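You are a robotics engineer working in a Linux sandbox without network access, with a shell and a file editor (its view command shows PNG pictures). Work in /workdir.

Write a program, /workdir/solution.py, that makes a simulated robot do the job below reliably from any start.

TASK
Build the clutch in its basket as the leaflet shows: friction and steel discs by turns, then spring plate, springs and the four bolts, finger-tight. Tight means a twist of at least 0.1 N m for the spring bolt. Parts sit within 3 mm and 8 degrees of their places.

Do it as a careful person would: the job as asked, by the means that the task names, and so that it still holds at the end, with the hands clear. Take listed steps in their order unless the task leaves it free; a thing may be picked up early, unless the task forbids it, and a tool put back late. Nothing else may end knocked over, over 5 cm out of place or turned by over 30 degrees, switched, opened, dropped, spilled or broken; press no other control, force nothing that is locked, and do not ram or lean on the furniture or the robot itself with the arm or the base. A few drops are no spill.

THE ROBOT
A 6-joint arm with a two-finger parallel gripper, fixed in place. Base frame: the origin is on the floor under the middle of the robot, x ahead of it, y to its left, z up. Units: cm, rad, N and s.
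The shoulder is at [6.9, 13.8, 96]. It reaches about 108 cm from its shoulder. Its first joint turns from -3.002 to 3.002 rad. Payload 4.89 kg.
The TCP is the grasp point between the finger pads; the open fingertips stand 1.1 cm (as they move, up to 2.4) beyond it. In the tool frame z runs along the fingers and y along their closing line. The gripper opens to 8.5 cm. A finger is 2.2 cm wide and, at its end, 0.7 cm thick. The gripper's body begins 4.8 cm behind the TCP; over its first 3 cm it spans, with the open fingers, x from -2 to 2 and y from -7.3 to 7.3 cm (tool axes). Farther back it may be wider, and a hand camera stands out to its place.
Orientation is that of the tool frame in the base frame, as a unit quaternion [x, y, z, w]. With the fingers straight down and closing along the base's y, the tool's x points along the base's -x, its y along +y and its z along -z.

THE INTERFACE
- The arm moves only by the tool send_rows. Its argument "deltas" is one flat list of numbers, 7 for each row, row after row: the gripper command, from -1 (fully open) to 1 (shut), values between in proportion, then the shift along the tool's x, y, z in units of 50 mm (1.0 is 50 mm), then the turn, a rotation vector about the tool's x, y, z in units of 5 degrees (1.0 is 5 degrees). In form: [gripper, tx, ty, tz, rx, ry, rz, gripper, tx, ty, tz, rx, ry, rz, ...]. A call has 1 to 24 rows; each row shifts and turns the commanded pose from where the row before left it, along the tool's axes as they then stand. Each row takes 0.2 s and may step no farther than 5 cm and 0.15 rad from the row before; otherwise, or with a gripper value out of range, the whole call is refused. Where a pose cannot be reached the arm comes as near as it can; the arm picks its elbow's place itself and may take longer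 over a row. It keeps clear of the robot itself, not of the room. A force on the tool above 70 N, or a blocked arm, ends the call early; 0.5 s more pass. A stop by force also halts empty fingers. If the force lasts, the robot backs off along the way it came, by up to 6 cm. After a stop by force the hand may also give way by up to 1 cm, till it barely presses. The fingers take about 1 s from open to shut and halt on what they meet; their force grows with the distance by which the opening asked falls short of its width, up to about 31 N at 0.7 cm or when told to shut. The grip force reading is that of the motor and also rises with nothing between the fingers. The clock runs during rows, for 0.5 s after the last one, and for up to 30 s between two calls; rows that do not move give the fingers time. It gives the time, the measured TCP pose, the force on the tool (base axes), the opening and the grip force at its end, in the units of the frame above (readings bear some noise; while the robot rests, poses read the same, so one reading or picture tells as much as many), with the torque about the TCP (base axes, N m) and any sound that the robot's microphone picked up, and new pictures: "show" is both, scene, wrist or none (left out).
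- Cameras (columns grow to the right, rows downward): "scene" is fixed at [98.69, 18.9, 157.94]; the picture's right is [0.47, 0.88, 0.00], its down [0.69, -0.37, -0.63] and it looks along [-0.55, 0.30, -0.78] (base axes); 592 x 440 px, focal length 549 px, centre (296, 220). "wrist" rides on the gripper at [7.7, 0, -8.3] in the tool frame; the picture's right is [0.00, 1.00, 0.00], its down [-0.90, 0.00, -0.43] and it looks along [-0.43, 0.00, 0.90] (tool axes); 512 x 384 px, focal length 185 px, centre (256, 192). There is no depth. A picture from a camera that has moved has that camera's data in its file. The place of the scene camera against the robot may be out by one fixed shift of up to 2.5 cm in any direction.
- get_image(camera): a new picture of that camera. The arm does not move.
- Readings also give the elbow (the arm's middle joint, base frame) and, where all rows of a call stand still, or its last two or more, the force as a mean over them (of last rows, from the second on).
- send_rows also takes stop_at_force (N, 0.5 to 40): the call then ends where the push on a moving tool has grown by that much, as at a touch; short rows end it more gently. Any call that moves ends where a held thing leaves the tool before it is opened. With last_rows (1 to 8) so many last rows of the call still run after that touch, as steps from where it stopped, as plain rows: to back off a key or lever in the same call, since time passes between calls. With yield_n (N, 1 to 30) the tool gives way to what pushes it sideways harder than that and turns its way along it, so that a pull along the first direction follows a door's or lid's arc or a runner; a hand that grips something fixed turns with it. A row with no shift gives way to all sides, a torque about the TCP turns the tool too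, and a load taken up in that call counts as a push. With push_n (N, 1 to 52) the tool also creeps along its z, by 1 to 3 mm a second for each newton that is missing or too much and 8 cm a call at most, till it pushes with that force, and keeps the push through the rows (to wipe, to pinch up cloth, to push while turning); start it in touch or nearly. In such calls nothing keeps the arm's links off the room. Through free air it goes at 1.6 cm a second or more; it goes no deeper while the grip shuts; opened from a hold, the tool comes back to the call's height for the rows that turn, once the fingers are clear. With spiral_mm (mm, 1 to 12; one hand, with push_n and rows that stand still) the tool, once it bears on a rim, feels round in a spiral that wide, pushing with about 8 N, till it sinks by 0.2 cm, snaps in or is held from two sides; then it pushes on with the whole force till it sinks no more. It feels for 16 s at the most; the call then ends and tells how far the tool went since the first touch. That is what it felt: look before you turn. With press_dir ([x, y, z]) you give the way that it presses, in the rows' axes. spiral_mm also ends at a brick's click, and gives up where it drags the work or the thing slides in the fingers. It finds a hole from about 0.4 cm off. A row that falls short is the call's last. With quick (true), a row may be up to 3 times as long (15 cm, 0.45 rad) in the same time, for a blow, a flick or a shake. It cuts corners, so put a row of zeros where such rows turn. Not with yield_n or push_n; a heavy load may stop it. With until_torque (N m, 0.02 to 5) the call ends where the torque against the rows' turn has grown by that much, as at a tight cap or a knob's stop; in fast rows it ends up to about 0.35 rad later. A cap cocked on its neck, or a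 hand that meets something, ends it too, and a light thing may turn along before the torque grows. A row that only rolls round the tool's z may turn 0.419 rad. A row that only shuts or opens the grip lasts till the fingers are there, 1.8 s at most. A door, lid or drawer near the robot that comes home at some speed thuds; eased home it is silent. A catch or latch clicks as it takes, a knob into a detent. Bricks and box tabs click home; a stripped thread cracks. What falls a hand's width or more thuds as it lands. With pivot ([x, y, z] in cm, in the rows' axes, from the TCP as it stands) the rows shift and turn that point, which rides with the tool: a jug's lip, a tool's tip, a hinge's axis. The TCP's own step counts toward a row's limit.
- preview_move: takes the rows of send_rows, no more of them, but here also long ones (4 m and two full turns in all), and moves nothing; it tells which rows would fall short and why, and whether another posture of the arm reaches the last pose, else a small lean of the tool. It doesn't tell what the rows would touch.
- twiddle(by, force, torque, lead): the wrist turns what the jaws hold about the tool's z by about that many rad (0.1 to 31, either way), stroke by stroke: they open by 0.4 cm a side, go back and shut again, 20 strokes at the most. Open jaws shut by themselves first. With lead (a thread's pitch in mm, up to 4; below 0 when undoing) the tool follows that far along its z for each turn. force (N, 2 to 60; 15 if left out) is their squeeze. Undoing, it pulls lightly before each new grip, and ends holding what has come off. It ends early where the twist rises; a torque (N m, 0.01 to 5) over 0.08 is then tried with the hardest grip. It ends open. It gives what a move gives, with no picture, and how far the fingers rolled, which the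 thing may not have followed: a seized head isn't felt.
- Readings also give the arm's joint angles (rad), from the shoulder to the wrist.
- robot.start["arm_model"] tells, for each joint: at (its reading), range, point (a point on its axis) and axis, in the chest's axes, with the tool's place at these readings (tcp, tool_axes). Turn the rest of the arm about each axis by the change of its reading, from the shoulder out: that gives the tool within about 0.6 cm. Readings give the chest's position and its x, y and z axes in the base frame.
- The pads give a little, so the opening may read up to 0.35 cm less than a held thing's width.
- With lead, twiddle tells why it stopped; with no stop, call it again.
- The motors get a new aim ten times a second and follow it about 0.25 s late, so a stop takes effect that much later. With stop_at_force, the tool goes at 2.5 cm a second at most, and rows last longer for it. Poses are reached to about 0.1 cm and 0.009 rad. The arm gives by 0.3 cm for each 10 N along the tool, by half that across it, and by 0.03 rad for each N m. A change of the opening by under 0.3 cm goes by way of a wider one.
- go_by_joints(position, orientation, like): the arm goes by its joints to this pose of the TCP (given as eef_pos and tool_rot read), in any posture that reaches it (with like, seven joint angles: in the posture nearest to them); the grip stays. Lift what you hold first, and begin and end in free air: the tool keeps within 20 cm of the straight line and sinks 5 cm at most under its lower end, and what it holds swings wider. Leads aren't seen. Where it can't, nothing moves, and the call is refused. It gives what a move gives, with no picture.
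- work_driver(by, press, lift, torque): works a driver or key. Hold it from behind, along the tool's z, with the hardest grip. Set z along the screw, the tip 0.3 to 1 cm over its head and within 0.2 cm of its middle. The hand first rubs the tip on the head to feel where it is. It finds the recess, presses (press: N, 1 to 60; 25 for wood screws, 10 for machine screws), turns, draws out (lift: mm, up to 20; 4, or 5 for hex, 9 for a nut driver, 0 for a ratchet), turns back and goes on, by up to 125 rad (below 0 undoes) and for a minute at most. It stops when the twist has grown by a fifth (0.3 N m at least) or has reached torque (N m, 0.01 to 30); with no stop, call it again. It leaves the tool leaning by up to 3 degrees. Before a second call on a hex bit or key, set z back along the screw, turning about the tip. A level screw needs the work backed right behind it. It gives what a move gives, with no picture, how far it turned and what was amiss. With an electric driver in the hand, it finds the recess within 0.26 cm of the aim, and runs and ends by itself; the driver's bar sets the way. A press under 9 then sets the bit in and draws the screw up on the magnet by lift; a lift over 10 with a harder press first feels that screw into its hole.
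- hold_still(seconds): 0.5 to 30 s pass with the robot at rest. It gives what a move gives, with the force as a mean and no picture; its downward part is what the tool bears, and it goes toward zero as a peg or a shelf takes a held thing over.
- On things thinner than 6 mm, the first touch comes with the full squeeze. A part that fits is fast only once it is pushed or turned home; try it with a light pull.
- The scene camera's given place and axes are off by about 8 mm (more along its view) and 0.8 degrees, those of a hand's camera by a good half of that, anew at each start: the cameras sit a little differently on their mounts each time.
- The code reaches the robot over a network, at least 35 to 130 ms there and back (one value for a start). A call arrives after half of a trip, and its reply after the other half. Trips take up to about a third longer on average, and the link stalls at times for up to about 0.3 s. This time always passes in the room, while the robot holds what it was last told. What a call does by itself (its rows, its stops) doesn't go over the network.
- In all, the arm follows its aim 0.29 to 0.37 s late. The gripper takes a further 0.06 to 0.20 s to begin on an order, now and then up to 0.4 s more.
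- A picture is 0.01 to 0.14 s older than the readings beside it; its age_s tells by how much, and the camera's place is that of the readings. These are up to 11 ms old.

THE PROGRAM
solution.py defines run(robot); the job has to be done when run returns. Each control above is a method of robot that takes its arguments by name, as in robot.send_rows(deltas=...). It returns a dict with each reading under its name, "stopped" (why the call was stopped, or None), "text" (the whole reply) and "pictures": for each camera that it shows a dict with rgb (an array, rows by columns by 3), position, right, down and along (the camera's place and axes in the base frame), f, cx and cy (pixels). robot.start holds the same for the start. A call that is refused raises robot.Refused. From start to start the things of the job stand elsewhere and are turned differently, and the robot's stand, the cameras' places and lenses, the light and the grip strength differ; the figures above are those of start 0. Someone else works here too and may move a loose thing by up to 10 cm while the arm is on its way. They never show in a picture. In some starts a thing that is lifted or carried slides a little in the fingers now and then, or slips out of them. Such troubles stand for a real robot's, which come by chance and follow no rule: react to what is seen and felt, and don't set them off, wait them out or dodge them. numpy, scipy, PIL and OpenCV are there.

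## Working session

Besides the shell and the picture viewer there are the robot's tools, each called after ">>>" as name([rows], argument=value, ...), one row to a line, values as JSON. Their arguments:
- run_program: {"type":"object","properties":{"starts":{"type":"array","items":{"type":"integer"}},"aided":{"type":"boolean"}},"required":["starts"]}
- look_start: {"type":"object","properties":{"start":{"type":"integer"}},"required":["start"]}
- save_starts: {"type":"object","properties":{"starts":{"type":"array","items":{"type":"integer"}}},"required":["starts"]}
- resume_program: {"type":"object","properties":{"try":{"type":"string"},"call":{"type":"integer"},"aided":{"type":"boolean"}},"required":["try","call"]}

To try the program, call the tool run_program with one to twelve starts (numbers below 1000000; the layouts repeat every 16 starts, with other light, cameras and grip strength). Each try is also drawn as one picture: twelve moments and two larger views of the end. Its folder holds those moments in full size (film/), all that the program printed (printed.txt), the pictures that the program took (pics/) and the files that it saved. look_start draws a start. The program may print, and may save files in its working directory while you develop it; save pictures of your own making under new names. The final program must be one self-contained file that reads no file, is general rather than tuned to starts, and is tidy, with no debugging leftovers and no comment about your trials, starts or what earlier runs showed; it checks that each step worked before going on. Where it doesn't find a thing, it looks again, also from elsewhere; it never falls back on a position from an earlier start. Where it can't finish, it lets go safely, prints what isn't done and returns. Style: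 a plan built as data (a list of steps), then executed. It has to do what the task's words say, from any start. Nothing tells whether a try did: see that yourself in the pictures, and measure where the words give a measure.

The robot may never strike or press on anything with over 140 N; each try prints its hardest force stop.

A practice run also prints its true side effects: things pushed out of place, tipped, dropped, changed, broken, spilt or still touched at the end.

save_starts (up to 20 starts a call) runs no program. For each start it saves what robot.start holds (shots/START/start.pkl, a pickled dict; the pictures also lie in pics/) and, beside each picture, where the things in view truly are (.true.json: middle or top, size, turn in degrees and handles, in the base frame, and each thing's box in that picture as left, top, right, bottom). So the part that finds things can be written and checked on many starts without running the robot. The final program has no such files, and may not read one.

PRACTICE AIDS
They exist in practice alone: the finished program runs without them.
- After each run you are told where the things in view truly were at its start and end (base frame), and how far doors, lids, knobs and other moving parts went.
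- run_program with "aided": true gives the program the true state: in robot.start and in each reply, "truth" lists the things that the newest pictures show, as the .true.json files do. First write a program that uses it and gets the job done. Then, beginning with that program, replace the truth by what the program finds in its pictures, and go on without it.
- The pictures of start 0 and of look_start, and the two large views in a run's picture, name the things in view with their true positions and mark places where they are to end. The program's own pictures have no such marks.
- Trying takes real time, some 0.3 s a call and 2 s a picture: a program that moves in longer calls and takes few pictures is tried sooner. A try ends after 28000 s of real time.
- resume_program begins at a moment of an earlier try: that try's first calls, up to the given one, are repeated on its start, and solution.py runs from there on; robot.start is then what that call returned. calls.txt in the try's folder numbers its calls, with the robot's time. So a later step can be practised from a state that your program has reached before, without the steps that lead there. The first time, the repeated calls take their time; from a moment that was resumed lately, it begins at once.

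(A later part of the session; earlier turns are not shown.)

```bash
cd /workdir && cat src/45_flat.py src/50_scene.py src/55_stock.py
```

```text
# ---------------------------------------------------------------- the spring plate, the boards and the holder

HOLE_RADIUS = 0.6
OUTLINES["plate"] = Outline(circle(DISC_RADIUS, repeated(48, [0])),
                            *[circle(HOLE_RADIUS, repeated(12, [0]), 0.0, True, post[:2]) for post in POSTS])
BOARD, HOLDER = (14.5, 14.5, 0.0, 0.6), (8.8, 5.0, 0.0, 1.9)
SLOT_OFFSET, RAIL_OFFSET = 7.2, 2.8
HOLDER_PLACES = (-6.9, -2.3, 2.3, 6.9)


def greyness(warmth):
    return np.exp(-((warmth + 0.05) / 0.11) ** 2)


def brownness(warmth):
    return np.clip((warmth - 0.28) / 0.15, 0, 1)


def mosaic(views, grid, z, feature, steep=4):
    """A feature of the colours, laid on the plane at height z and averaged over the views, favouring steep ones."""
    total, count = 0.0, 1e-3
    for view in views:
        rgb, seen = grid.rectify(view, z, cv2.GaussianBlur(view.rgb, (0, 0), 0.8))
        weight = seen * np.maximum(-unit(grid.points(z) - view.pose.p)[..., 2], 0) ** steep
        total, count = total + weight * feature(sum(chroma(rgb)) / 2), count + weight
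    return (total / count).astype(np.float32)


def correlate(image, grid, *terms):
    """At each cell, a weighted sum of the image's means over sets of offsets."""
    size = int(max(np.abs(offsets[:, :2]).max() for _, offsets in terms) / grid.step) + 1
    kernel = np.zeros((2 * size + 1,) * 2, np.float32)
    for weight, offsets in terms:
        cells = np.rint(offsets[:, :2] / grid.step).astype(int) + size
        np.add.at(kernel, (cells[:, 1], cells[:, 0]), weight / len(offsets))
    return cv2.filter2D(image, -1, kernel, borderType=cv2.BORDER_CONSTANT)


def plate_scores(views, grid, z):
    grey = mosaic(views, grid, z, greyness)
    inside = np.multiply.outer([1.5, 3.4, 3.8, 4.4], heading(repeated(36, [0]))).reshape(-1, 3)
    return correlate(grey, grid, (1, inside), (-1, 6.2 * heading(repeated(48, [0]))))


def fit_plate(views, pose, spread=(0.5, 0.5, 0.4, 0.15, 0.15), known=False, hidden=None):
    """The plate's pose, with its holes where the basket has its posts, and the share of its edges that were met."""
    if not known:
        pose, _ = fit_outline(views, OUTLINES["plain"], pose, (*spread, 1e-5), (10, 7, 5, 3), hidden)
        pose = pose.spun(harmonic(views, pose, 4, [2.4, 2.8], lambda a, b: log_grey(a + b)))
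    return fit_outline(views, OUTLINES["plate"], pose, (*spread, 0.1), (4, 3, 2, 1.5), hidden)


def fit_box(views, box, pose):
    outline = Outline(rectangle(box[0], box[1], box[3]))
    return fit_outline(views, outline, pose, (0.5, 0.5, 1e-5, 1e-5, 1e-5, 0.05), (5, 3, 2))[0]


def find_boxes(views, grid, bench, box, count):
    """The poses of wooden slabs of this size on the bench."""
    wood = mosaic(views, grid, bench + box[3], lambda warmth: np.clip(warmth / 0.2, -1, 0.5))
    points, normals = rectangle(box[0], box[1], spacing=grid.step)
    yaws = np.arange(0, PI / 2 if box[0] == box[1] else PI, 0.5 / box[0])
    scores = np.array([correlate(wood, grid, (1, spun(points - 0.6 * normals)), (-1, spun(points + 0.6 * normals)))
                       for spun in (level([0, 0, 0], yaw) for yaw in yaws)])
    found = []
    for score, point in peaks(scores.max(0), grid, bench, 0.6, 1.5 * box[1], count):
        column, row = np.rint(grid.cell(point)).astype(int)
        pose = fit_box(views, box, level(point, yaws[scores[:, row, column].argmax()]))
        TRACE('box', box, round(score, 2), pose.p.round(2), round(math.degrees(pose.yaw), 1))  # DEV
        found.append(pose)
    return found


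# ---------------------------------------------------------------- what stands on the bench

class Solid:
    """A ring (inner and outer radius) or a box (half sizes) between two heights in its own frame."""

    def __init__(self, pose, a, b, bottom, top, box=False):
        self.pose, self.a, self.b, self.bottom, self.top, self.box = pose, a, b, bottom, top, box

    def gaps(self, points):
        """How far each point lies outside; below zero inside."""
        x, y, z = np.moveaxis((points - self.pose.p) @ self.pose.R, -1, 0)
        sides = [np.maximum(self.bottom - z, z - self.top)]
        if self.box:
            sides += [np.abs(x) - self.a, np.abs(y) - self.b]
        else:
            radius = np.hypot(x, y)
            sides.append(np.maximum(self.a - radius, radius - self.b) if self.a else radius - self.b)
        sides = np.array(sides)
        return np.linalg.norm(np.maximum(sides, 0), axis=0) + np.minimum(sides.max(0), 0)


class Part:
    def __init__(self, kind, pose):
        self.kind, self.pose = kind, pose

    def solids(self):
        return [Solid(self.pose, *shape) for shape in SHAPES[self.kind]]

    def points(self):
        """Points on its edges, in its own frame."""
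        return np.vstack([radius * heading(repeated(int(8 + 8 * radius), [0])) + z * UP
                          for inner, outer, *heights in SHAPES[self.kind]
                          for radius in np.arange(outer, max(inner, 0.1), -1.1) for z in heights])


class Scene:
    """The bench as last seen. Its frame stands under the basket's axis, with y away from the robot."""

    def __init__(self, basket, shoulder):
        self.frame = basket if basket.R[:, 1] @ (basket.p - shoulder) > 0 else basket.spun(PI)
        self.z = basket.p[2]
        self.boards, self.holders, self.loose, self.fitted = [], [], [], []
        self.misses = []  # tool poses at which a grip has failed

    def aligned(self, pose, period):
        """The pose, turned by whole periods to face as the scene's frame does."""
        return level(pose.p, self.frame.yaw + wrap(pose.yaw - self.frame.yaw, period))

    def slots(self):
        return [board @ Pose([x, y, RAIL_TOP]) for board in self.boards
                for x in (-SLOT_OFFSET, SLOT_OFFSET) for y in (-SLOT_OFFSET, SLOT_OFFSET)]

    def holes(self):
        return [holder @ Pose([x, -2.6, HOLDER[3]]) for holder in self.holders for x in HOLDER_PLACES]

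    def clearings(self):
        """Level spots for a small part, between rails that keep it from rolling away."""
        return [board @ Pose([x, y, BOARD[3]]) for board in self.boards
                for x in (-SLOT_OFFSET, 0, SLOT_OFFSET) for y in (-10, -5, 0, 5)]

    def loose_of(self, kind):
        return [part for part in self.loose if part.kind == kind]

    def missing(self, kind):
        return STOCK[kind] - sum(part.kind == kind for part in self.loose + self.fitted)

    def fitted_at(self, kind, post):
        return [part for part in self.fitted if part.kind == kind and norm((part.pose.p - post)[:2]) < 1]

    def strays(self):
        """Loose parts that lie in, on or against the basket."""
        return [part for part in self.loose
                if np.linalg.norm((part.pose(part.points()) - self.frame.p)[:, :2], axis=1).min() < 6.4]

    def span(self):
        """How far the work reaches to the left and to the right of the basket."""
        ends = [self.frame.inv()(board.p)[0] + side * BOARD[0] for board in self.boards for side in (-1, 1)]
        return min(ends + [-40.0]), max(ends + [40.0])

    def contains(self, points):
        x, y, _ = self.frame.inv()(points).T
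        left, right = self.span()
        return (x > left - 1) & (x < right + 8) & (y > -32) & (y < 14)

    def basket_solids(self):
        rings = [(0, 6.6, BASE_TOP, FLOOR), (5.35, 5.75, FLOOR, WALL_TOP), (3.27, 3.9, FLOOR, HUB_TOP),
                 (0, 0.9, FLOOR, 4.4)]
        return ([Solid(self.frame, 7.5, 7.5, 0, BASE_TOP, box=True)] + [Solid(self.frame, *ring) for ring in rings]
                + [Solid(self.frame @ Pose(post), 0, 0.5, FLOOR, POST_TOP) for post in POSTS])

    def fixtures(self):
        solids = [Solid(self.frame, 200, 200, -20, 0, box=True)] + self.basket_solids()
        for board in self.boards:
            solids.append(Solid(board, *BOARD, box=True))
            solids += [Solid(board @ Pose([x + dx, 0, 0]), 0.4, 14.05, 0, RAIL_TOP, box=True)
                       for x in (-SLOT_OFFSET, SLOT_OFFSET) for dx in (-RAIL_OFFSET, RAIL_OFFSET)]
        for holder in self.holders:
            solids.append(Solid(holder, *HOLDER, box=True))
            solids += [Solid(holder @ Pose([x, 2.4, 0]), 0, 0.45, 0, 2.8) for x in HOLDER_PLACES]
        return solids + [solid for part in self.fitted for solid in part.solids()]

    def solids(self, skip=None):
        return self.fixtures() + [solid for part in self.loose if part is not skip for solid in part.solids()]

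    def fence(self):
        """Walls that keep the hand over the work, clear of the leaflet behind it and of what stands beside it."""
        left, right = self.span()
        back = self.frame @ Pose([0, 13.0, 0], turn([-PI / 2 - 0.45, 0, 0]))
        return [Solid(back, 30, 32, 0, 8, box=True),
                Solid(self.frame @ Pose([left - 27, 10, 0]), 20, 40, -20, 100, box=True),
                Solid(self.frame @ Pose([right + 40, 10, 0]), 20, 40, -20, 100, box=True)]

    def hider(self, skip, near, radius=12.0):
        """A test of whether the things near a place hide points from a view."""
        solids = [solid for solid in self.solids(skip)[1:] if solid.gaps(near) < radius]

        def hidden(view, points):
            path = points + np.multiply.outer(np.arange(0.4, 7, 0.35), unit(view.pose.p - points))
            close = [solid for solid in solids if solid.gaps(path[::4]).min() < 1.0]
            return np.any([np.zeros(len(points))] + [(solid.gaps(path) < 0.03).any(0) for solid in close], 0)

        return hidden


def crowding(points, radii, solids, wanted=0.6):
    """The least gap between spheres and solids, and a cost for the gaps that are narrower than wanted."""
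    gaps = np.array([(solid.gaps(points) - radii).min() for solid in solids])
    costs = np.maximum(1 - gaps / wanted, 0) ** 2 + 5 * np.maximum(1 - 2 * gaps / wanted, 0) ** 2
    return gaps.min(), float(costs.sum())


# ---------------------------------------------------------------- finding the loose parts

STOCK = {"friction": 4, "steel": 3, "plate": 1, "spring": 4, "bolt": 4}
NAMES = {"friction": "friction disc", "steel": "steel disc", "plate": "spring plate", "spring": "spring",
         "bolt": "bolt"}
DISCS, FLAT, SMALL = ("friction", "steel"), ("plate", "friction", "steel"), ("spring", "bolt")
RESTS = {"spring": (0.0, PI / 2, PI), "bolt": (0.0, 1.05, 1.92, PI)}


def blots_of(scene, views, part, in_hand=False):
    """The pictures' patches of a small part's colour, without those of the other known parts."""
    blots = [Blots(view, part.kind, None if in_hand else scene.hider(part, part.pose.p)) for view in views]
    for other in scene.loose + scene.fitted:
        if other is not part and other.kind == part.kind:
            for b in blots:
                b.strike(other.pose, part.pose)
    return blots


def supported(scene, kind, pose):
    """A small part's pose, set onto what it seems to stand on."""
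    solids = scene.fixtures() + [solid for part in scene.loose if part.kind not in SMALL for solid in part.solids()]
    solids, rises, found = [solid for solid in solids if solid.gaps(pose.p) < 3], np.arange(-0.4, 0.41, 0.02), []
    for rim in map(pose, rims(kind)):
        feet = rim[rim[:, 2] < rim[:, 2].min() + 0.03]
        points = 0.75 * feet + 0.25 * feet.mean(0) + rises[:, None, None] * UP
        sunk = np.any([np.zeros(len(rises))] + [(solid.gaps(points) < 0).any(1) for solid in solids], 0)
        if sunk[0] and not sunk[-1]:
            found.append(rises[sunk][-1] + 0.01)
    return pose.raised(max(found, default=0.0))


def afloat(scene, kind, pose):
    """Whether nothing is near enough to bear a small part in this pose."""
    points = pose(np.vstack(rims(kind)))
    return min(solid.gaps(points).min() for solid in scene.solids()) > 0.6


def at_rest(scene, kind, pose):
    """The pose, set exactly to the way such a part rests where it nearly is so."""
    if kind in SMALL:
        tilt = min(RESTS[kind], key=lambda rest: abs(rest - pose.tilt))
        if abs(tilt - pose.tilt) > 0.33:
            return pose
        tilt = 0.0 if kind == "spring" and tilt == PI else tilt
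        return supported(scene, kind, level(pose.p, bearing(pose.axis)).pitched(tilt))
    for floor in (RAIL_TOP, BOARD[3], 0.0):
        z = scene.z + floor + THICKNESS[kind]
        if pose.tilt < 0.05 and abs(pose.p[2] - z) < (0.2 if kind in DISCS else 0.1):
            return level(pose.p, pose.yaw).at_height(z)
    return pose


def refit(scene, views, part):
    """A loose part's pose from close pictures, and whether the last of them shows it there."""
    kind, fixed = part.kind, [1e-5] * 6
    if kind in SMALL:
        blots = blots_of(scene, views, part)
        pose, share = fit_blots(blots, part.pose)
        if share < 0.65 or part.pose.tilt > 0.3:
            pose, share = max((pose, share + 0.02), fit_afresh(blots, pose.p), key=lambda fit: fit[1])
        LOG('  free', round(math.degrees(pose.tilt), 1), (at_rest(scene, kind, pose).p - pose.p).round(2)[2], round(share, 2))  # DEV
        pose = at_rest(scene, kind, pose)
        pose = fit_blots(blots, pose, (1, 1, *fixed[:4]), (0.3,), np.eye(3))[0]
        last = fit_blots(blots[-1:], pose, fixed, (0.3,))[1] + 0.2
    else:
        hidden = scene.hider(part, part.pose.p)
        pose, share = fit_flat(views, kind, part.pose, (0.5, 0.5, 0.2, 0.05, 0.05), hidden=hidden)
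        last = fit_outline(views[-1:], OUTLINES[kind], pose, fixed, (1.5,), hidden)[1] + 0.1
        pose = at_rest(scene, kind, pose)
    LOG('  refit', kind, (pose.p - part.pose.p).round(2), 'tilt', round(math.degrees(part.pose.tilt)), round(math.degrees(pose.tilt), 1), 'share', round(share, 2), round(last, 2))  # DEV
    return pose, min(share, last) > 0.42


def fit_flat(views, kind, pose, spread, known=False, hidden=None):
    if kind == "plate":
        return fit_plate(views, pose, spread, known, hidden)
    return fit_disc(views, kind, pose, spread, known, hidden)


def level_leads(scene, views, kind, heights):
    """Poses in which the pictures suggest a level disc or plate, best first."""
    grid, leads = Grid(scene.frame([0, -8, 0]), 50, 0.33), []
    points = grid.points(0)
    allowed = scene.contains(points.reshape(-1, 3)).reshape(grid.n, grid.n)
    off_axis = np.linalg.norm((points - scene.frame.p)[..., :2], axis=2)
    for height in heights:
        z = scene.z + height
        if kind == "plate":
            score = plate_scores(views, grid, z)
        else:
            score = np.sort([ring_scores(view, grid, z)[kind] for view in views], 0)[-3:].mean(0)
        leads += peaks(score * allowed * (off_axis > 8 * (height < WALL_TOP)), grid, z, 0.25, 3, STOCK[kind] + 2)
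    return [level(point) for _, point in sorted(leads, key=lambda lead: -lead[0])]


def leaning_leads(scene, views, kind):
    """Poses round the basket in which the pictures suggest a tilted disc or plate, best first."""
    grid, pad, layers = Grid(scene.frame([0, -8, 0]), 27, 0.4), 16, 22
    heights = scene.z + 1.5 + grid.step * np.arange(-pad, layers + pad)
    volume = np.array([mosaic(views, grid, z, brownness if kind == "friction" else greyness, 1) for z in heights])
    centres = np.array([grid.points(z)[pad:-pad, pad:-pad] for z in heights[pad:-pad]])
    allowed = scene.frame.inv()(centres)[..., 1] < 11.5
    for part in scene.loose:
        allowed &= np.linalg.norm((centres - part.pose.p)[..., :2], axis=-1) > 4
    bands = [(0.5, 2.8), (0.5, 4.5), (-1, 6.1)] if kind == "plate" else [(-0.5, 3.3), (1, 4.62), (-0.5, 6.0)]
    size, leads = grid.n - 2 * pad, []
    for tilt in np.arange(0.2, 1.5, 0.2):
        borne = allowed & (centres[..., 2] > scene.z + DISC_RADIUS * math.sin(tilt) - 0.5)
        for yaw in np.linspace(0, 2 * PI, int(28 * math.sin(tilt)) + 1, endpoint=False):
            pose = level([0, 0, 0], yaw).pitched(tilt)
            score = borne * sum(weight * volume[z:z + layers, y:y + size, x:x + size] for weight, radius in bands
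                                for x, y, z in np.rint(pose(radius * RIM) / grid.step).astype(int) + pad)
            leads.append((score.max(), pose.moved(centres.reshape(-1, 3)[score.argmax()])))
    return [pose for _, pose in sorted(leads, key=lambda lead: -lead[0])]


def find_flat(scene, views, kind, leads, least):
    """Adds the missing discs or plate of one kind to the scene where fits from these leads bear them out."""
    def is_new(pose):
        return (all(norm(pose.p - part.pose.p) > 2.5 for part in scene.loose_of(kind))
                and all(norm(pose.p - part.pose.p) > 0.6 for part in scene.fitted))

    fits = []
    for lead in list(filter(is_new, leads))[:24]:
        near = sorted(views, key=lambda view: norm(view.pose.p - lead.p))[:5]
        fits.append(fit_flat(near, kind, lead, (0.6, 0.6, 0.5, 0.2, 0.2), hidden=scene.hider(None, lead.p)))
        TRACE('flat', kind, scene.frame.inv()(lead.p).round(1), round(math.degrees(lead.tilt)), scene.frame.inv()(fits[-1][0].p).round(2), round(math.degrees(fits[-1][0].tilt)), round(fits[-1][1], 2))  # DEV
    for pose, share in sorted(fits, key=lambda fit: -fit[1]):
        if share > least and scene.missing(kind) and is_new(pose):
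            scene.loose.append(Part(kind, at_rest(scene, kind, pose)))


def find_furniture(scene, views):
    """Finds the boards and the holder, keeping what was known if the pictures show fewer."""
    grid = Grid(scene.frame([0, -8, 0]), 50, 0.4)
    for known, box, count, period in ((scene.boards, BOARD, 2, PI / 2), (scene.holders, HOLDER, 1, PI)):
        found = find_boxes(views, grid, scene.z, box, count)
        if len(found) >= len(known):
            known[:] = [scene.aligned(pose, period) for pose in found]


def take_stock(scene, views):
    """Finds all that stands on the bench anew."""
    find_furniture(scene, views)
    scene.loose = []
    for kind in filter(scene.missing, FLAT):
        find_flat(scene, views, kind, level_leads(scene, views, kind, [RAIL_TOP + THICKNESS[kind]]), 0.55)
    for kind in filter(scene.missing, FLAT):
        leads = level_leads(scene, views, kind, [0.5, 1.8, 2.8, 4.2, 5.9, 7.2, 8.5])[:12]
        find_flat(scene, views, kind, leads + leaning_leads(scene, views, kind), 0.3 if kind == "plate" else 0.5)
    for kind in filter(scene.missing, SMALL):
        fitted = [part.pose for part in scene.fitted if part.kind == kind]
        heights = scene.z + np.arange(0.7, 10.0 if scene.fitted else 4.3, 0.3)
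        found = find_small(views, kind, heights, scene.contains, fitted, scene.hider(None, scene.frame.p, 60))
        found = sorted((fit for fit in found if not afloat(scene, kind, fit[0])), key=lambda fit: -fit[1])
        TRACE('small', kind, [(p.p.round(1), round(math.degrees(p.tilt)), round(q, 2)) for p, q in found])  # DEV
        scene.loose += [Part(kind, at_rest(scene, kind, pose)) for pose, _ in found[:scene.missing(kind)]]
```

```bash
cd /workdir && cat src/60_survey.py src/80_job.py src/90_main.py
```

```text
# ---------------------------------------------------------------- finding the work

def layout(discs, shoulder):
    """A frame between the two stocks of discs, with x towards the steel ones and y away from the robot."""
    friction, steel = (np.mean([pose.p for k, pose in discs if k == kind], 0) for kind in ("friction", "steel"))
    frame = level((friction + steel) / 2, bearing(steel - friction))
    return frame if frame.R[:, 1] @ (frame.p - shoulder) > 0 else frame.spun(PI)


def glance(arm, frame, x, y, height, yaw=0.0, lean=0.0):
    """A hand picture of a point of the frame's plane; at yaw 0 the camera is on the robot's side."""
    goal = arm.viewpoint(frame([x, y, 0]), frame.p[2] + height, frame.yaw - PI / 2 + yaw, lean)
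    arm.go(*arm.route(goal, frame.p[2] + 12.5), rest=2, show="wrist")
    return arm.picture()


def find_stock(arm):
    """A first hand picture of the discs, with the discs in it."""
    shoulder, view = arm.reach.shoulder, arm.picture("scene")
    z = shoulder[2] - 20
    discs = first_sight(view, Grid(view.on_plane(view.centre, z), 70, 0.3), z)
    frames = [layout(discs, shoulder)] if len({kind for kind, _ in discs}) == 2 else []
    frames += [level(shoulder + 60 * heading(angle) - 20 * UP, angle - PI / 2) for angle in (0.0, 0.5, 1.0, -0.5, -1.0)]
    for frame in frames:
        view = glance(arm, frame, 0, 0, 25, 0, 0.1)
        discs = first_sight(view, Grid(frame.p, 55, 0.3), frame.p[2])
        if len(discs) >= 4 and len({kind for kind, _ in discs}) == 2:
            return view, discs
    raise Trouble("the discs are not to be seen")


# Where the hand camera looks first: x, y, height, yaw and lean in the frame between the discs.
SURVEY = [(-12, 0, 13.5, -1.3, 0.5), (0, 7, 12.5, -1.5, 0.0), (-6, -11, 13.5, -0.3, 0.0), (8, -12, 13.5, 0.4, 0.0),
          (0, 7, 12.5, 1.4, 0.0), (14, 0, 12.5, 0.7, -0.3), (27, 6, 14.5, 0.0, 0.0)]


def survey(arm):
    """Calibrates the hand camera and finds the basket. Gives the scene and the pictures."""
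    first, discs = find_stock(arm)
    frame = layout(discs, arm.reach.shoulder)
    views = [first] + [glance(arm, frame, *place) for place in SURVEY]
    arm.fix, height, discs = calibrate(views, discs)
    bench = height - RAIL_TOP
    for yaw in (0.0, -1.0, 1.0):
        near = sorted(views, key=lambda view: norm(view.pose.p - frame([0, 9, 20])))[:4]
        basket, share = fit_basket(views, spot_basket(near, frame([0, 5, 0]), 16, bench)[1])
        LOG('basket', basket.p.round(2), round(math.degrees(basket.yaw), 2), round(share, 2), 'bench', round(bench, 2), 'fix', arm.fix.p.round(2))  # DEV
        if share > 0.45:
            break
        views.append(glance(arm, frame, 0, 7, 14, yaw))
    else:
        raise Trouble("the basket is not to be seen")
    arm.gains = grey_gains(near, basket)
    for view in views:
        view.rgb = view.rgb * arm.gains
    return Scene(basket, arm.reach.shoulder), views


# ---------------------------------------------------------------- handling parts

SAFE_HEIGHT = 10.3

# Where the hand camera looks when parts are sought again: x, y and yaw in the scene's frame.
ROUNDS = [[(-30, -2, -0.5), (-20, -16, 0.3), (-6, -4, -1.3), (-4, -20, -0.4), (10, -20, 0.5), (5, -4, 1.3),
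           (22, -14, 0.6), (27, -3, -0.4)],
          [(33, -14, -0.6), (24, 0, 0.7), (14, -22, -0.8), (4, -10, 0.0), (0, 3, 1.5), (-9, -20, 0.9),
           (-8, 0, -1.5), (-22, 0, 0.6), (-32, -14, -0.3)]]


class Job:
    """The arm, the scene and the move under way; `held` is the held part's pose in the tool frame."""

    def __init__(self, robot):
        self.arm = Arm(robot)
        self.scene = self.move = self.held = None
        self.stale, self.searches = False, 0

    # ---- getting about and looking

    def travel(self, goal, **options):
        """Goes to a pose, crossing the bench with everything above the tallest part."""
        arm, hanging = self.arm, tip_reach(0)
        for pose in [arm.aim] + arm.line(arm.aim, goal, 1000)[::-3]:
            points, radii = arm.body(pose, max(arm.width, arm.opening))
            hanging = max(hanging, pose.p[2] - (points[:, 2] - radii).min())
            if self.held:
                load = pose @ self.held
                hanging = max(hanging, pose.p[2] - load.p[2] + lowest(self.move.part.kind, load))
        arm.go(*arm.route(goal, self.scene.z + SAFE_HEIGHT + hanging), **options)

    def look(self, goal):
        self.travel(goal, rest=2, show="wrist")
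        return self.arm.picture()

    def look_at(self, point, yaw, aside=0.0, heights=(8.5, 10.5, 13.0)):
        """A picture of a point, from the lowest of the heights that leaves the hand room."""
        arm, solids = self.arm, self.scene.solids() + self.scene.fence()
        for height in heights:
            goal = arm.viewpoint(point, self.scene.z + height, yaw, aside=aside)
            if crowding(*arm.body(goal, arm.opening), solids)[0] > 1.8:
                break
        return self.look(goal)

    def search(self):
        """Looks the bench over again, each time from other places."""
        scene, shift = self.scene, 2.5 * heading(2.4 * self.searches)
        self.arm.opening = OPEN
        views = [self.look_at(scene.frame(shift + [x, y, 1]), scene.frame.yaw - PI / 2 + yaw, heights=[14.0])
                 for x, y, yaw in ROUNDS[self.searches % len(ROUNDS)]]
        take_stock(scene, views)
        self.stale, self.searches = False, self.searches + 1
        LOG('search', self.arm.reading['time'], {k: sum(p.kind == k for p in scene.loose) for k in STOCK})  # DEV

    def above(self, move):
        """The gripping pose, raised until the fingers are over the part and its neighbours."""
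        part, tool = move.part, move.tool
        top = max(part.pose(part.points())[:, 2].max() + 0.8, self.scene.z + 5.0)
        return self.arm.within_reach(tool.raised(top - tool(finger_points(2.0))[:, 2].min()))

    def inspect(self, move):
        """Looks closely at the part from two or three sides and updates its pose."""
        part, tool = move.part, move.tool
        self.arm.opening = move.grip.opening
        yaw, upright = bearing(tool.R[:, 0]), tool.axis[2] < -0.95
        side = math.copysign(0.6, (part.pose.p - self.arm.aim.p) @ tool.R[:, 1])
        sights = [(0, side)] + [(0, -side)] * (part.kind in SMALL or not upright) + [(1.3, side)] * (not upright)
        views = [self.look_at(part.pose.p, yaw + angle, aside) for angle, aside in sights]
        if upright:
            views.append(self.look(self.above(move)))
        pose, seen = refit(self.scene, views, part)
        if not seen:
            self.stale = True
            raise Trouble(f"the {NAMES[part.kind]} is not where it was")
        part.pose = pose

    # ---- choosing what to take

    def choose(self, parts, kind):
        """The best move of one of the parts: towards the basket if it is of this kind, else out of the way."""
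        arm, scene, moves = self.arm, self.scene, []

        def handiness(part):
            return len(lying_on(scene, part)), part.pose.tilt > 0.3, norm(part.pose.p - scene.frame.p)

        for part in sorted(parts, key=handiness):
            goals = rest_goals(arm, scene, part) + (basket_goals(scene, kind) if part.kind == kind else [])
            move = Planner(arm, scene, part).move(goals)
            if move and move.cost < 5 and not move.blockers:
                return move
            moves += [move] if move else []
        return min(moves, key=lambda move: move.cost + 16 * len(move.blockers), default=None)

    def next_move(self, kind):
        """Plans, looks at the part in question and plans again with what was seen."""
        scene = self.scene
        if self.stale or not scene.loose_of(kind):
            self.search()
        parts = scene.strays()[:1] or scene.loose_of(kind) or scene.loose_of("plate") * (kind in DISCS)
        inspected, wedged = [], []
        for _ in range(10):
            move = self.choose(parts, kind)
            if not move:
                break
            LOG('plan', self.arm.reading['time'], move.part.kind, scene.frame.inv()(move.part.pose.p).round(1), move.goal.use, round(move.cost, 1), 'w', move.grip.width, 'lean', round(math.degrees(math.acos(min(1, -move.tool.axis[2])))), round(math.degrees(math.acos(min(1, -(move.goal.pose @ move.grip.pose).axis[2])))), 'tilt', round(math.degrees(move.goal.pose.tilt)), [b.kind for b in move.blockers])  # DEV
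            blockers = [part for part in move.blockers if part not in wedged]
            if blockers:
                # Small parts that are in each other's way are nudged apart by the fingers.
                parts, wedged = blockers, wedged + [move.part] * (move.part.kind in SMALL)
            elif move.part in inspected:
                return move
            else:
                self.inspect(move)
                parts, inspected = [move.part], inspected + [move.part]
        self.stale = True
        raise Trouble(f"no {NAMES[kind]} can be taken")

    # ---- taking, carrying and letting go

    def widest_opening(self, move):
        """The fingers open wider than the grip needs where that brings them no nearer to anything else."""
        openings, solids = move.grip.opening + np.array([0.0, 0.4, 0.8]), self.scene.solids(move.part)
        gaps = np.array([crowding(*self.arm.body(move.tool, opening), solids)[0] for opening in openings])
        return float(openings[gaps > min(0.3, gaps[0] - 0.03)].max())

    def take(self, move):
        """Grips the part and lifts it."""
        arm, grip, tool, over = self.arm, move.grip, move.tool, self.above(move)
        arm.opening = self.widest_opening(move)
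        self.travel(over, rest=2)
        arm.settle(over, across=0.1, upward=0.3, tries=3)
        stopped = arm.move(tool.moved(arm.aim.p - over.p), step=0.45, stop_at_force=4)
        if stopped and arm.pose.p[2] > tool.p[2] + 0.3:
            self.scene.misses.append(tool)
            raise Trouble(f"the fingers met something above the {NAMES[move.part.kind]}")
        arm.settle(tool, across=0.2, upward=0.08, tries=2)
        arm.set_grip(grip.width - grip.squeeze)
        LOG('  took', (arm.pose.p - tool.p).round(2), arm.width)  # DEV
        self.move = move
        self.check_hold()
        self.held = arm.pose.inv() @ move.start
        self.held.p[1] = grip.pose.inv().p[1]
        self.scene.loose.remove(move.part)
        arm.go(arm.within_reach(arm.aim.raised(2.0)), step=0.7)

    def holds(self):
        return abs(self.arm.width - self.move.grip.width) < self.move.grip.slack

    def check_hold(self):
        if not self.holds():
            raise Trouble(f"the {NAMES[self.move.part.kind]} is not held as it should be")

    def measure_hold(self, view):
        """Finds how the part really sits in the fingers, where it may have slid."""
        self.check_hold()
        kind, pose = self.move.part.kind, view.tool @ self.held
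        if kind in SMALL:
            blots = blots_of(self.scene, [view], Part(kind, pose), in_hand=True)
            blots[0].free = cv2.erode(blots[0].free, np.ones((3, 5), np.uint8))
            fitted, share = fit_blots(blots, pose, (0.1, 1e-5, 1e-5, 1e-5, 1e-5, 1e-5), axes=view.tool.R)
            fitted = fitted if share > 0.25 else pose
        else:
            fitted, share = fit_flat([view], kind, pose, (0.08, 0.08, 0.05, 0.02, 0.02), known=True)
            if share < 0.7:
                loose = fit_flat([view], kind, pose, (0.5, 0.5, 0.3, 0.15, 0.15))
                fitted, share = loose if loose[1] > share + 0.1 else (fitted, share)
                fitted = fitted.spun(-round(wrap(fitted.yaw - pose.yaw) / PITCH[kind]) * PITCH[kind])
            if share < 0.35:
                raise Trouble(f"the {NAMES[kind]} has shifted in the fingers")
        change = pose.inv() @ fitted  # DEV
        LOG('  in hand', change.p.round(2), np.degrees(rotvec_of(change.R)).round(1), round(share, 2), self.arm.width)  # DEV
        self.held = view.tool.inv() @ fitted

    def poise(self, pose, rise):
        """Brings the held part to a pose, measuring it again on the way down from `rise` above."""
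        arm = self.arm
        self.measure_hold(self.look(arm.within_reach(pose.raised(rise) @ self.held.inv())))
        tools = [pose.raised(more) @ self.held.inv() for more in (0.0, 0.25, 0.5)]
        tool = next((t for t in tools if crowding(*arm.body(t, arm.width), self.scene.fixtures())[0] > 0.1), None)
        if not tool or not arm.reach.allows(tool, 0.2):
            raise Trouble(f"the {NAMES[self.move.part.kind]} sits askew in the fingers")
        arm.go(tool, step=1.2, rest=2)
        arm.settle(tool, self.held.p, upward=0.2)

    def height_over(self, z):
        return self.arm.pose(self.held.p)[2] - z

    def lower(self, z, force=4.0):
        """Lowers the held part until it touches or its origin is at z."""
        self.arm.move(self.arm.aim.raised(-self.height_over(z)), step=0.25, stop_at_force=force)

    def feel_in(self, z, force, slack=0.3):
        """Lowers the held part to z, feeling for the way where it meets a rim; tells whether it got there."""
        self.lower(z - 0.2)
        for spiral in ({}, {"spiral_mm": 3}, {}, {"spiral_mm": 5}, {}):
            LOG('  lowered', round(self.height_over(z), 2), self.arm.reading['force'])  # DEV
            if self.height_over(z) < slack:
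                break
            self.check_hold()
            self.arm.press(force, **spiral)
            LOG('  press', spiral, [l for l in self.arm.reading['text'].splitlines() if 'first touch' in l])  # DEV
        return self.height_over(z) < slack + 0.08

    def release(self):
        """Opens the fingers and lifts them clear; gives the part's pose as it was let go."""
        arm, pose = self.arm, self.arm.pose @ self.held
        self.check_hold()
        self.held = None
        arm.set_grip(arm.width + 0.65)
        arm.go(arm.within_reach(arm.aim.raised(3.0)), step=1.0)
        return pose

    def put_down(self, goal):
        """Leaves the held part at a goal outside the basket."""
        scene, kind = self.scene, self.move.part.kind
        if goal.use == "hole":
            self.poise(goal.pose.raised(0.9), 2.0)
            self.feel_in(goal.pose.p[2], 4, 0.25)
        else:
            self.poise(goal.pose.raised(0.6), 3.0)
            self.lower(goal.pose.p[2] - 0.3, 3.0)
        pose = self.release()
        scene.loose.append(Part(kind, at_rest(scene, kind, pose.raised(-0.65 * (goal.use == "hole")))))
        self.stale |= kind == "plate" and sum(part.kind in DISCS for part in scene.loose + scene.fitted) < 7

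    def fetch(self, kind):
        """Ends with a part of this kind in a grip that is fit for the basket; gives its goal there."""
        for _ in range(8):
            SAVE(self)  # DEV
            self.take(self.next_move(kind))
            if self.move.goal.use == "basket":
                return self.move.goal.pose
            self.put_down(self.move.goal)
        raise Trouble(f"no {NAMES[kind]} could be brought into a good grip")

    def free_hand(self):
        """Sets down what is still held, opens the fingers and rises clear of the work."""
        arm, scene = self.arm, self.scene
        if not scene:
            return
        if self.held and self.holds():
            part = Part(self.move.part.kind, arm.pose @ self.held)
            goals = rest_goals(arm, scene, part) + (dump_goals(arm, scene, part) if part.kind in SMALL else [])
            tools = [(goal.cost, goal.pose @ self.held.inv()) for goal in goals if goal.use == "rest"]
            planner = Planner(arm, scene, part)
            tool = planner.cheapest([(cost, t, t) for cost, t in tools], arm.width + 0.7)[1] or self.move.tool
            self.travel(arm.within_reach(tool.raised(4)))
            arm.move(tool.raised(-0.5), step=0.4, stop_at_force=3)
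        self.stale |= self.held is not None
        self.held = None
        if arm.opening < arm.width + 0.1 or arm.opening < 1.0:
            arm.set_grip(max(arm.width + 0.7, 2.0))
        arm.move(arm.within_reach(arm.aim.raised(2.0)), step=0.7)
        arm.move(arm.within_reach(arm.aim.at_height(max(arm.aim.p[2], scene.z + SAFE_HEIGHT + 3))), step=2.5)

    def withdraw(self):
        self.free_hand()
        self.arm.opening = OPEN
        self.arm.go(self.arm.within_reach(self.arm.aim.raised(10.0)))


# ---------------------------------------------------------------- the steps

BOLT_PITCH_MM, THREAD_START, THREAD_ANGLE = 1.1, 0.72, 40.0
LEAST_TWIST, FIRM_TWIST = 0.11, 0.2  # N m


def find_work(job):
    job.scene, views = survey(job.arm)
    take_stock(job.scene, views)
    LOG('stock', {k: sum(p.kind == k for p in job.scene.loose) for k in STOCK})  # DEV


def next_seat(scene, kind):
    """The next part of this kind as it is to sit in the basket."""
    pose = basket_goals(scene, kind)[0].pose
    stack = scene.z + FLOOR + sum(THICKNESS.get(part.kind, 0) for part in scene.fitted)
    return Part(kind, pose.at_height(scene.z + POST_TOP if kind == "bolt" else stack + lowest(kind, pose)))


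def looks_fitted(job, seat):
    """Whether the hand camera sees the plate's outline or another part's colour at its seat."""
    scene, kind = job.scene, seat.kind
    view = job.look_at(seat.pose.p, bearing(job.arm.aim.R[:, 0]), heights=[13.0])
    if kind == "plate":
        pose, share = fit_plate([view], seat.pose, (0.1, 0.1, 0.2, 0.02, 0.02), True, scene.hider(None, seat.pose.p))
        LOG('  looks', round(share, 2), (pose.p - seat.pose.p).round(2))  # DEV
        return share > 0.35 and norm(pose.p - seat.pose.p) < 0.6
    radius, height = {"spring": (0.7, 1.15), "bolt": (0.75, 0.2)}.get(kind, (4.65, 0.0))
    points = seat.pose(radius * heading(repeated(36, [0])) + height * UP)
    pixels = view.project(points)
    if kind in SMALL:
        share = np.mean(view.sample(tint(view, kind), pixels) > 0)
    else:
        pixels = pixels[view.sees(pixels) & ~scene.hider(None, seat.pose.p)(view, points)]
        brown = np.mean(chroma(view.sample(view.rgb, pixels))[0] > 0.25)
        share = brown if kind == "friction" else 1 - brown
    LOG('  looks', round(share, 2), len(pixels))  # DEV
    return share > 0.6


def press_stack(job, top):
    """Feels for the top of the stack on both sides of the hub and works a hanging disc home."""
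    arm, scene, width = job.arm, job.scene, 8.25
    arm.opening = width
    starts = [Pose(scene.frame([0, 0, WALL_TOP + 1.0 + tip_reach(width)]), fingers_down(scene.frame.yaw + k * PI / 2))
              for k in range(4)]
    start = max(filter(arm.reach.allows, starts), key=lambda pose: pose.R[:, 0] @ arm.aim.R[:, 0])
    job.travel(start, rest=2)
    arm.settle(start, across=0.08, upward=0.3, tries=4)
    target = max(top, scene.z + 4.75) + tip_reach(width)
    for wiggle in (0.05, 0.1, 0.15, 0):
        arm.move(arm.aim.at_height(target - 0.2), step=0.3, stop_at_force=4)
        LOG('  stack', round(arm.pose.p[2] - target, 2))  # DEV
        seated = arm.pose.p[2] < target + 0.22
        if seated or not wiggle:
            break
        arm.press(5, [arm.aim.spun(wiggle * k) for k in (0.5, 1, 0.5, 0, -0.5, -1, -0.5, 0)])
    arm.go(arm.aim.at_height(scene.z + SAFE_HEIGHT + tip_reach(0)), step=2.5)
    return seated


def lay_disc(job, seat):
    """Lowers a disc past the posts until its tabs or teeth are engaged, and lets it sink onto the stack."""
    job.poise(job.fetch(seat.kind), 2.7)
    job.lower(job.scene.z + HUB_TOP, 3.0)
    job.release()


def slide_on(job, seat):
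    """Brings the plate or a spring down over the posts."""
    goal = job.fetch(seat.kind)
    job.poise(goal.at_height(job.scene.z + POST_TOP + 0.35 + lowest(seat.kind, goal)), 1.5)
    if not job.feel_in(seat.pose.p[2], 8):
        raise Trouble(f"the {NAMES[seat.kind]} does not slide onto its place")
    job.release()


def screw_in(job, seat):
    """Sets a bolt into its post and turns it tight."""
    goal, z = job.fetch(seat.kind), seat.pose.p[2]
    job.poise(goal.at_height(z + 0.35 + lowest(seat.kind, goal)), 1.5)
    if not job.feel_in(z + THREAD_START, 6, 0.06):
        raise Trouble("the bolt does not enter its post")
    SAVE(job)  # DEV
    held, job.held = job.held, None
    tighten(job, seat, held)


def head_height(job, seat):
    """Feels with shut fingers how far a bolt's head stands above its seat."""
    arm, width = job.arm, 0.4
    target = seat.pose.p[2] + SHAPES["bolt"][-1][-1] + tip_reach(width)
    arm.go(arm.aim.at_height(target + 1.8), step=1.0)
    arm.set_grip(width)
    arm.move(arm.aim.at_height(target - 0.3), step=0.25, stop_at_force=3)
    height = arm.pose.p[2] - target
    arm.go(arm.aim.raised(2.5), step=1.0)
    return height


def snug(arm):
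    """Turns the bolt on with the hardest grip until it is firm or its head pries the fingers open; gives the twist."""
    flats_back = math.ceil(max(0.0, arm.reach.solve(arm.aim)[2] - 0.3) / (PI / 3))
    arm.go(arm.aim.spun(-flats_back * PI / 3))
    arm.set_grip(0.0)
    twists = [0.0] * 3
    while len(twists) < 39 and arm.width > 1.0:
        arm.send([arm.aim.spun(0.07)])
        twists.append(arm.twist())
        if twists[-1] > FIRM_TWIST or twists[-3] > max(LEAST_TWIST, *twists[-2:]):
            break
    LOG('  snug', arm.reading['grasp_force'], arm.width, np.round(twists[3:], 2).tolist())  # DEV
    arm.set_grip(GRIPS["bolt"][0].opening)
    return max(twists)


def tighten(job, seat, held):
    """Runs the bolt between the fingers down its thread, tightens it and checks that its head is on the post."""
    arm, job.stale = job.arm, True
    start, home, angle = arm.pose.p[2], seat.pose.p[2] + held.p[2] + 0.05, 0.0
    for _ in range(5):
        rolled, stopped = arm.twiddle(min(THREAD_ANGLE - angle, 31), BOLT_PITCH_MM, FIRM_TWIST)
        if arm.width < 1.0:
            raise Trouble("the fingers have lost the bolt's head")
        angle += rolled
        height = max(home, start - angle / (2 * PI) * BOLT_PITCH_MM / 10)
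        arm.settle(arm.aim.at_height(height), across=0.2, upward=0.07, tries=3)
        if stopped or angle > THREAD_ANGLE - 1:
            break
    twist, height = snug(arm), head_height(job, seat)
    LOG('  tight', round(twist, 3), round(height, 2))  # DEV
    if twist < LEAST_TWIST or height > THREAD_START / 2:
        raise Trouble("the bolt does not screw home")
    job.stale = False


def retighten(job, seat):
    """Takes a bolt that already stands in its post between the fingers and turns it tight."""
    arm, grip = job.arm, GRIPS["bolt"][0]
    options = [(0.0, start @ grip.pose, start) for start in symmetries(seat)]
    start = Planner(arm, job.scene, seat).cheapest(options, grip.opening)[1]
    if not start:
        raise Trouble("the bolt in the post cannot be reached")
    tool, arm.opening = start @ grip.pose, grip.opening
    job.travel(tool.raised(3.0), rest=2)
    arm.settle(tool.raised(3.0), upward=0.3)
    height = head_height(job, seat)
    LOG('  stands', round(height, 2))  # DEV
    if not -0.4 < height < THREAD_START + 0.3:
        screw_in(job, seat)
        return
    arm.set_grip(grip.opening)
    arm.move(arm.aim.at_height(tool.p[2] + height), step=0.3, stop_at_force=3)
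    arm.settle(tool.raised(max(height, 0.05)), across=0.2, upward=0.07, tries=3)
    tighten(job, seat, grip.pose.inv())


def in_seat(job, seat):
    """Whether the part is seen, and a disc also felt, in its seat."""
    return looks_fitted(job, seat) and (seat.kind not in DISCS or press_stack(job, seat.pose.p[2]))


def fit_part(job, kind, insert):
    """Fits the next part of a kind, unless one that got away has already found the seat."""
    seat = next_seat(job.scene, kind)
    if job.stale and in_seat(job, seat):
        if kind == "bolt":
            retighten(job, seat)
    else:
        insert(job, seat)
        if not in_seat(job, seat):
            job.stale = True
            raise Trouble(f"the {NAMES[kind]} is not in its place")
    job.scene.fitted.append(seat)


# Each step: what it is called, its action and the action's arguments.
PLAN = [
    ("find the work", find_work, ()),
    *[(f"{NAMES[kind]} (layer {k + 1})", fit_part, (kind, lay_disc)) for k, kind in enumerate((DISCS * 4)[:7])],
    ("spring plate", fit_part, ("plate", slide_on)),
    *[(f"spring {k + 1}", fit_part, ("spring", slide_on)) for k in range(4)],
    *[(f"bolt {k + 1}", fit_part, ("bolt", screw_in)) for k in range(4)],
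]


def carry_out(job, name, action, arguments):
    """Tries a step until it is done, looking the bench over again when a second go fails too."""
    for attempt in range(7):
        try:
            if attempt:
                job.free_hand()
            action(job, *arguments)
            return True
        except Exception as trouble:
            print(f"{name}: {trouble}")
            TRACE('## trouble:', trouble)  # DEV
            if not isinstance(trouble, Trouble): import traceback; print(traceback.format_exc())  # DEV
            job.stale |= attempt > 0
    return False


def run(robot):
    job, steps = Job(robot), list(PLAN)
    if RESUME: job = LOAD(robot); steps = steps[len(job.scene.fitted) + 1:]  # DEV
    while steps and carry_out(job, *steps[0]):
        steps.pop(0)
    carry_out(job, "clearing the hand", Job.withdraw, ())
    print("Not done: " + ", ".join(name for name, _, _ in steps) if steps else "The clutch is built.")
```

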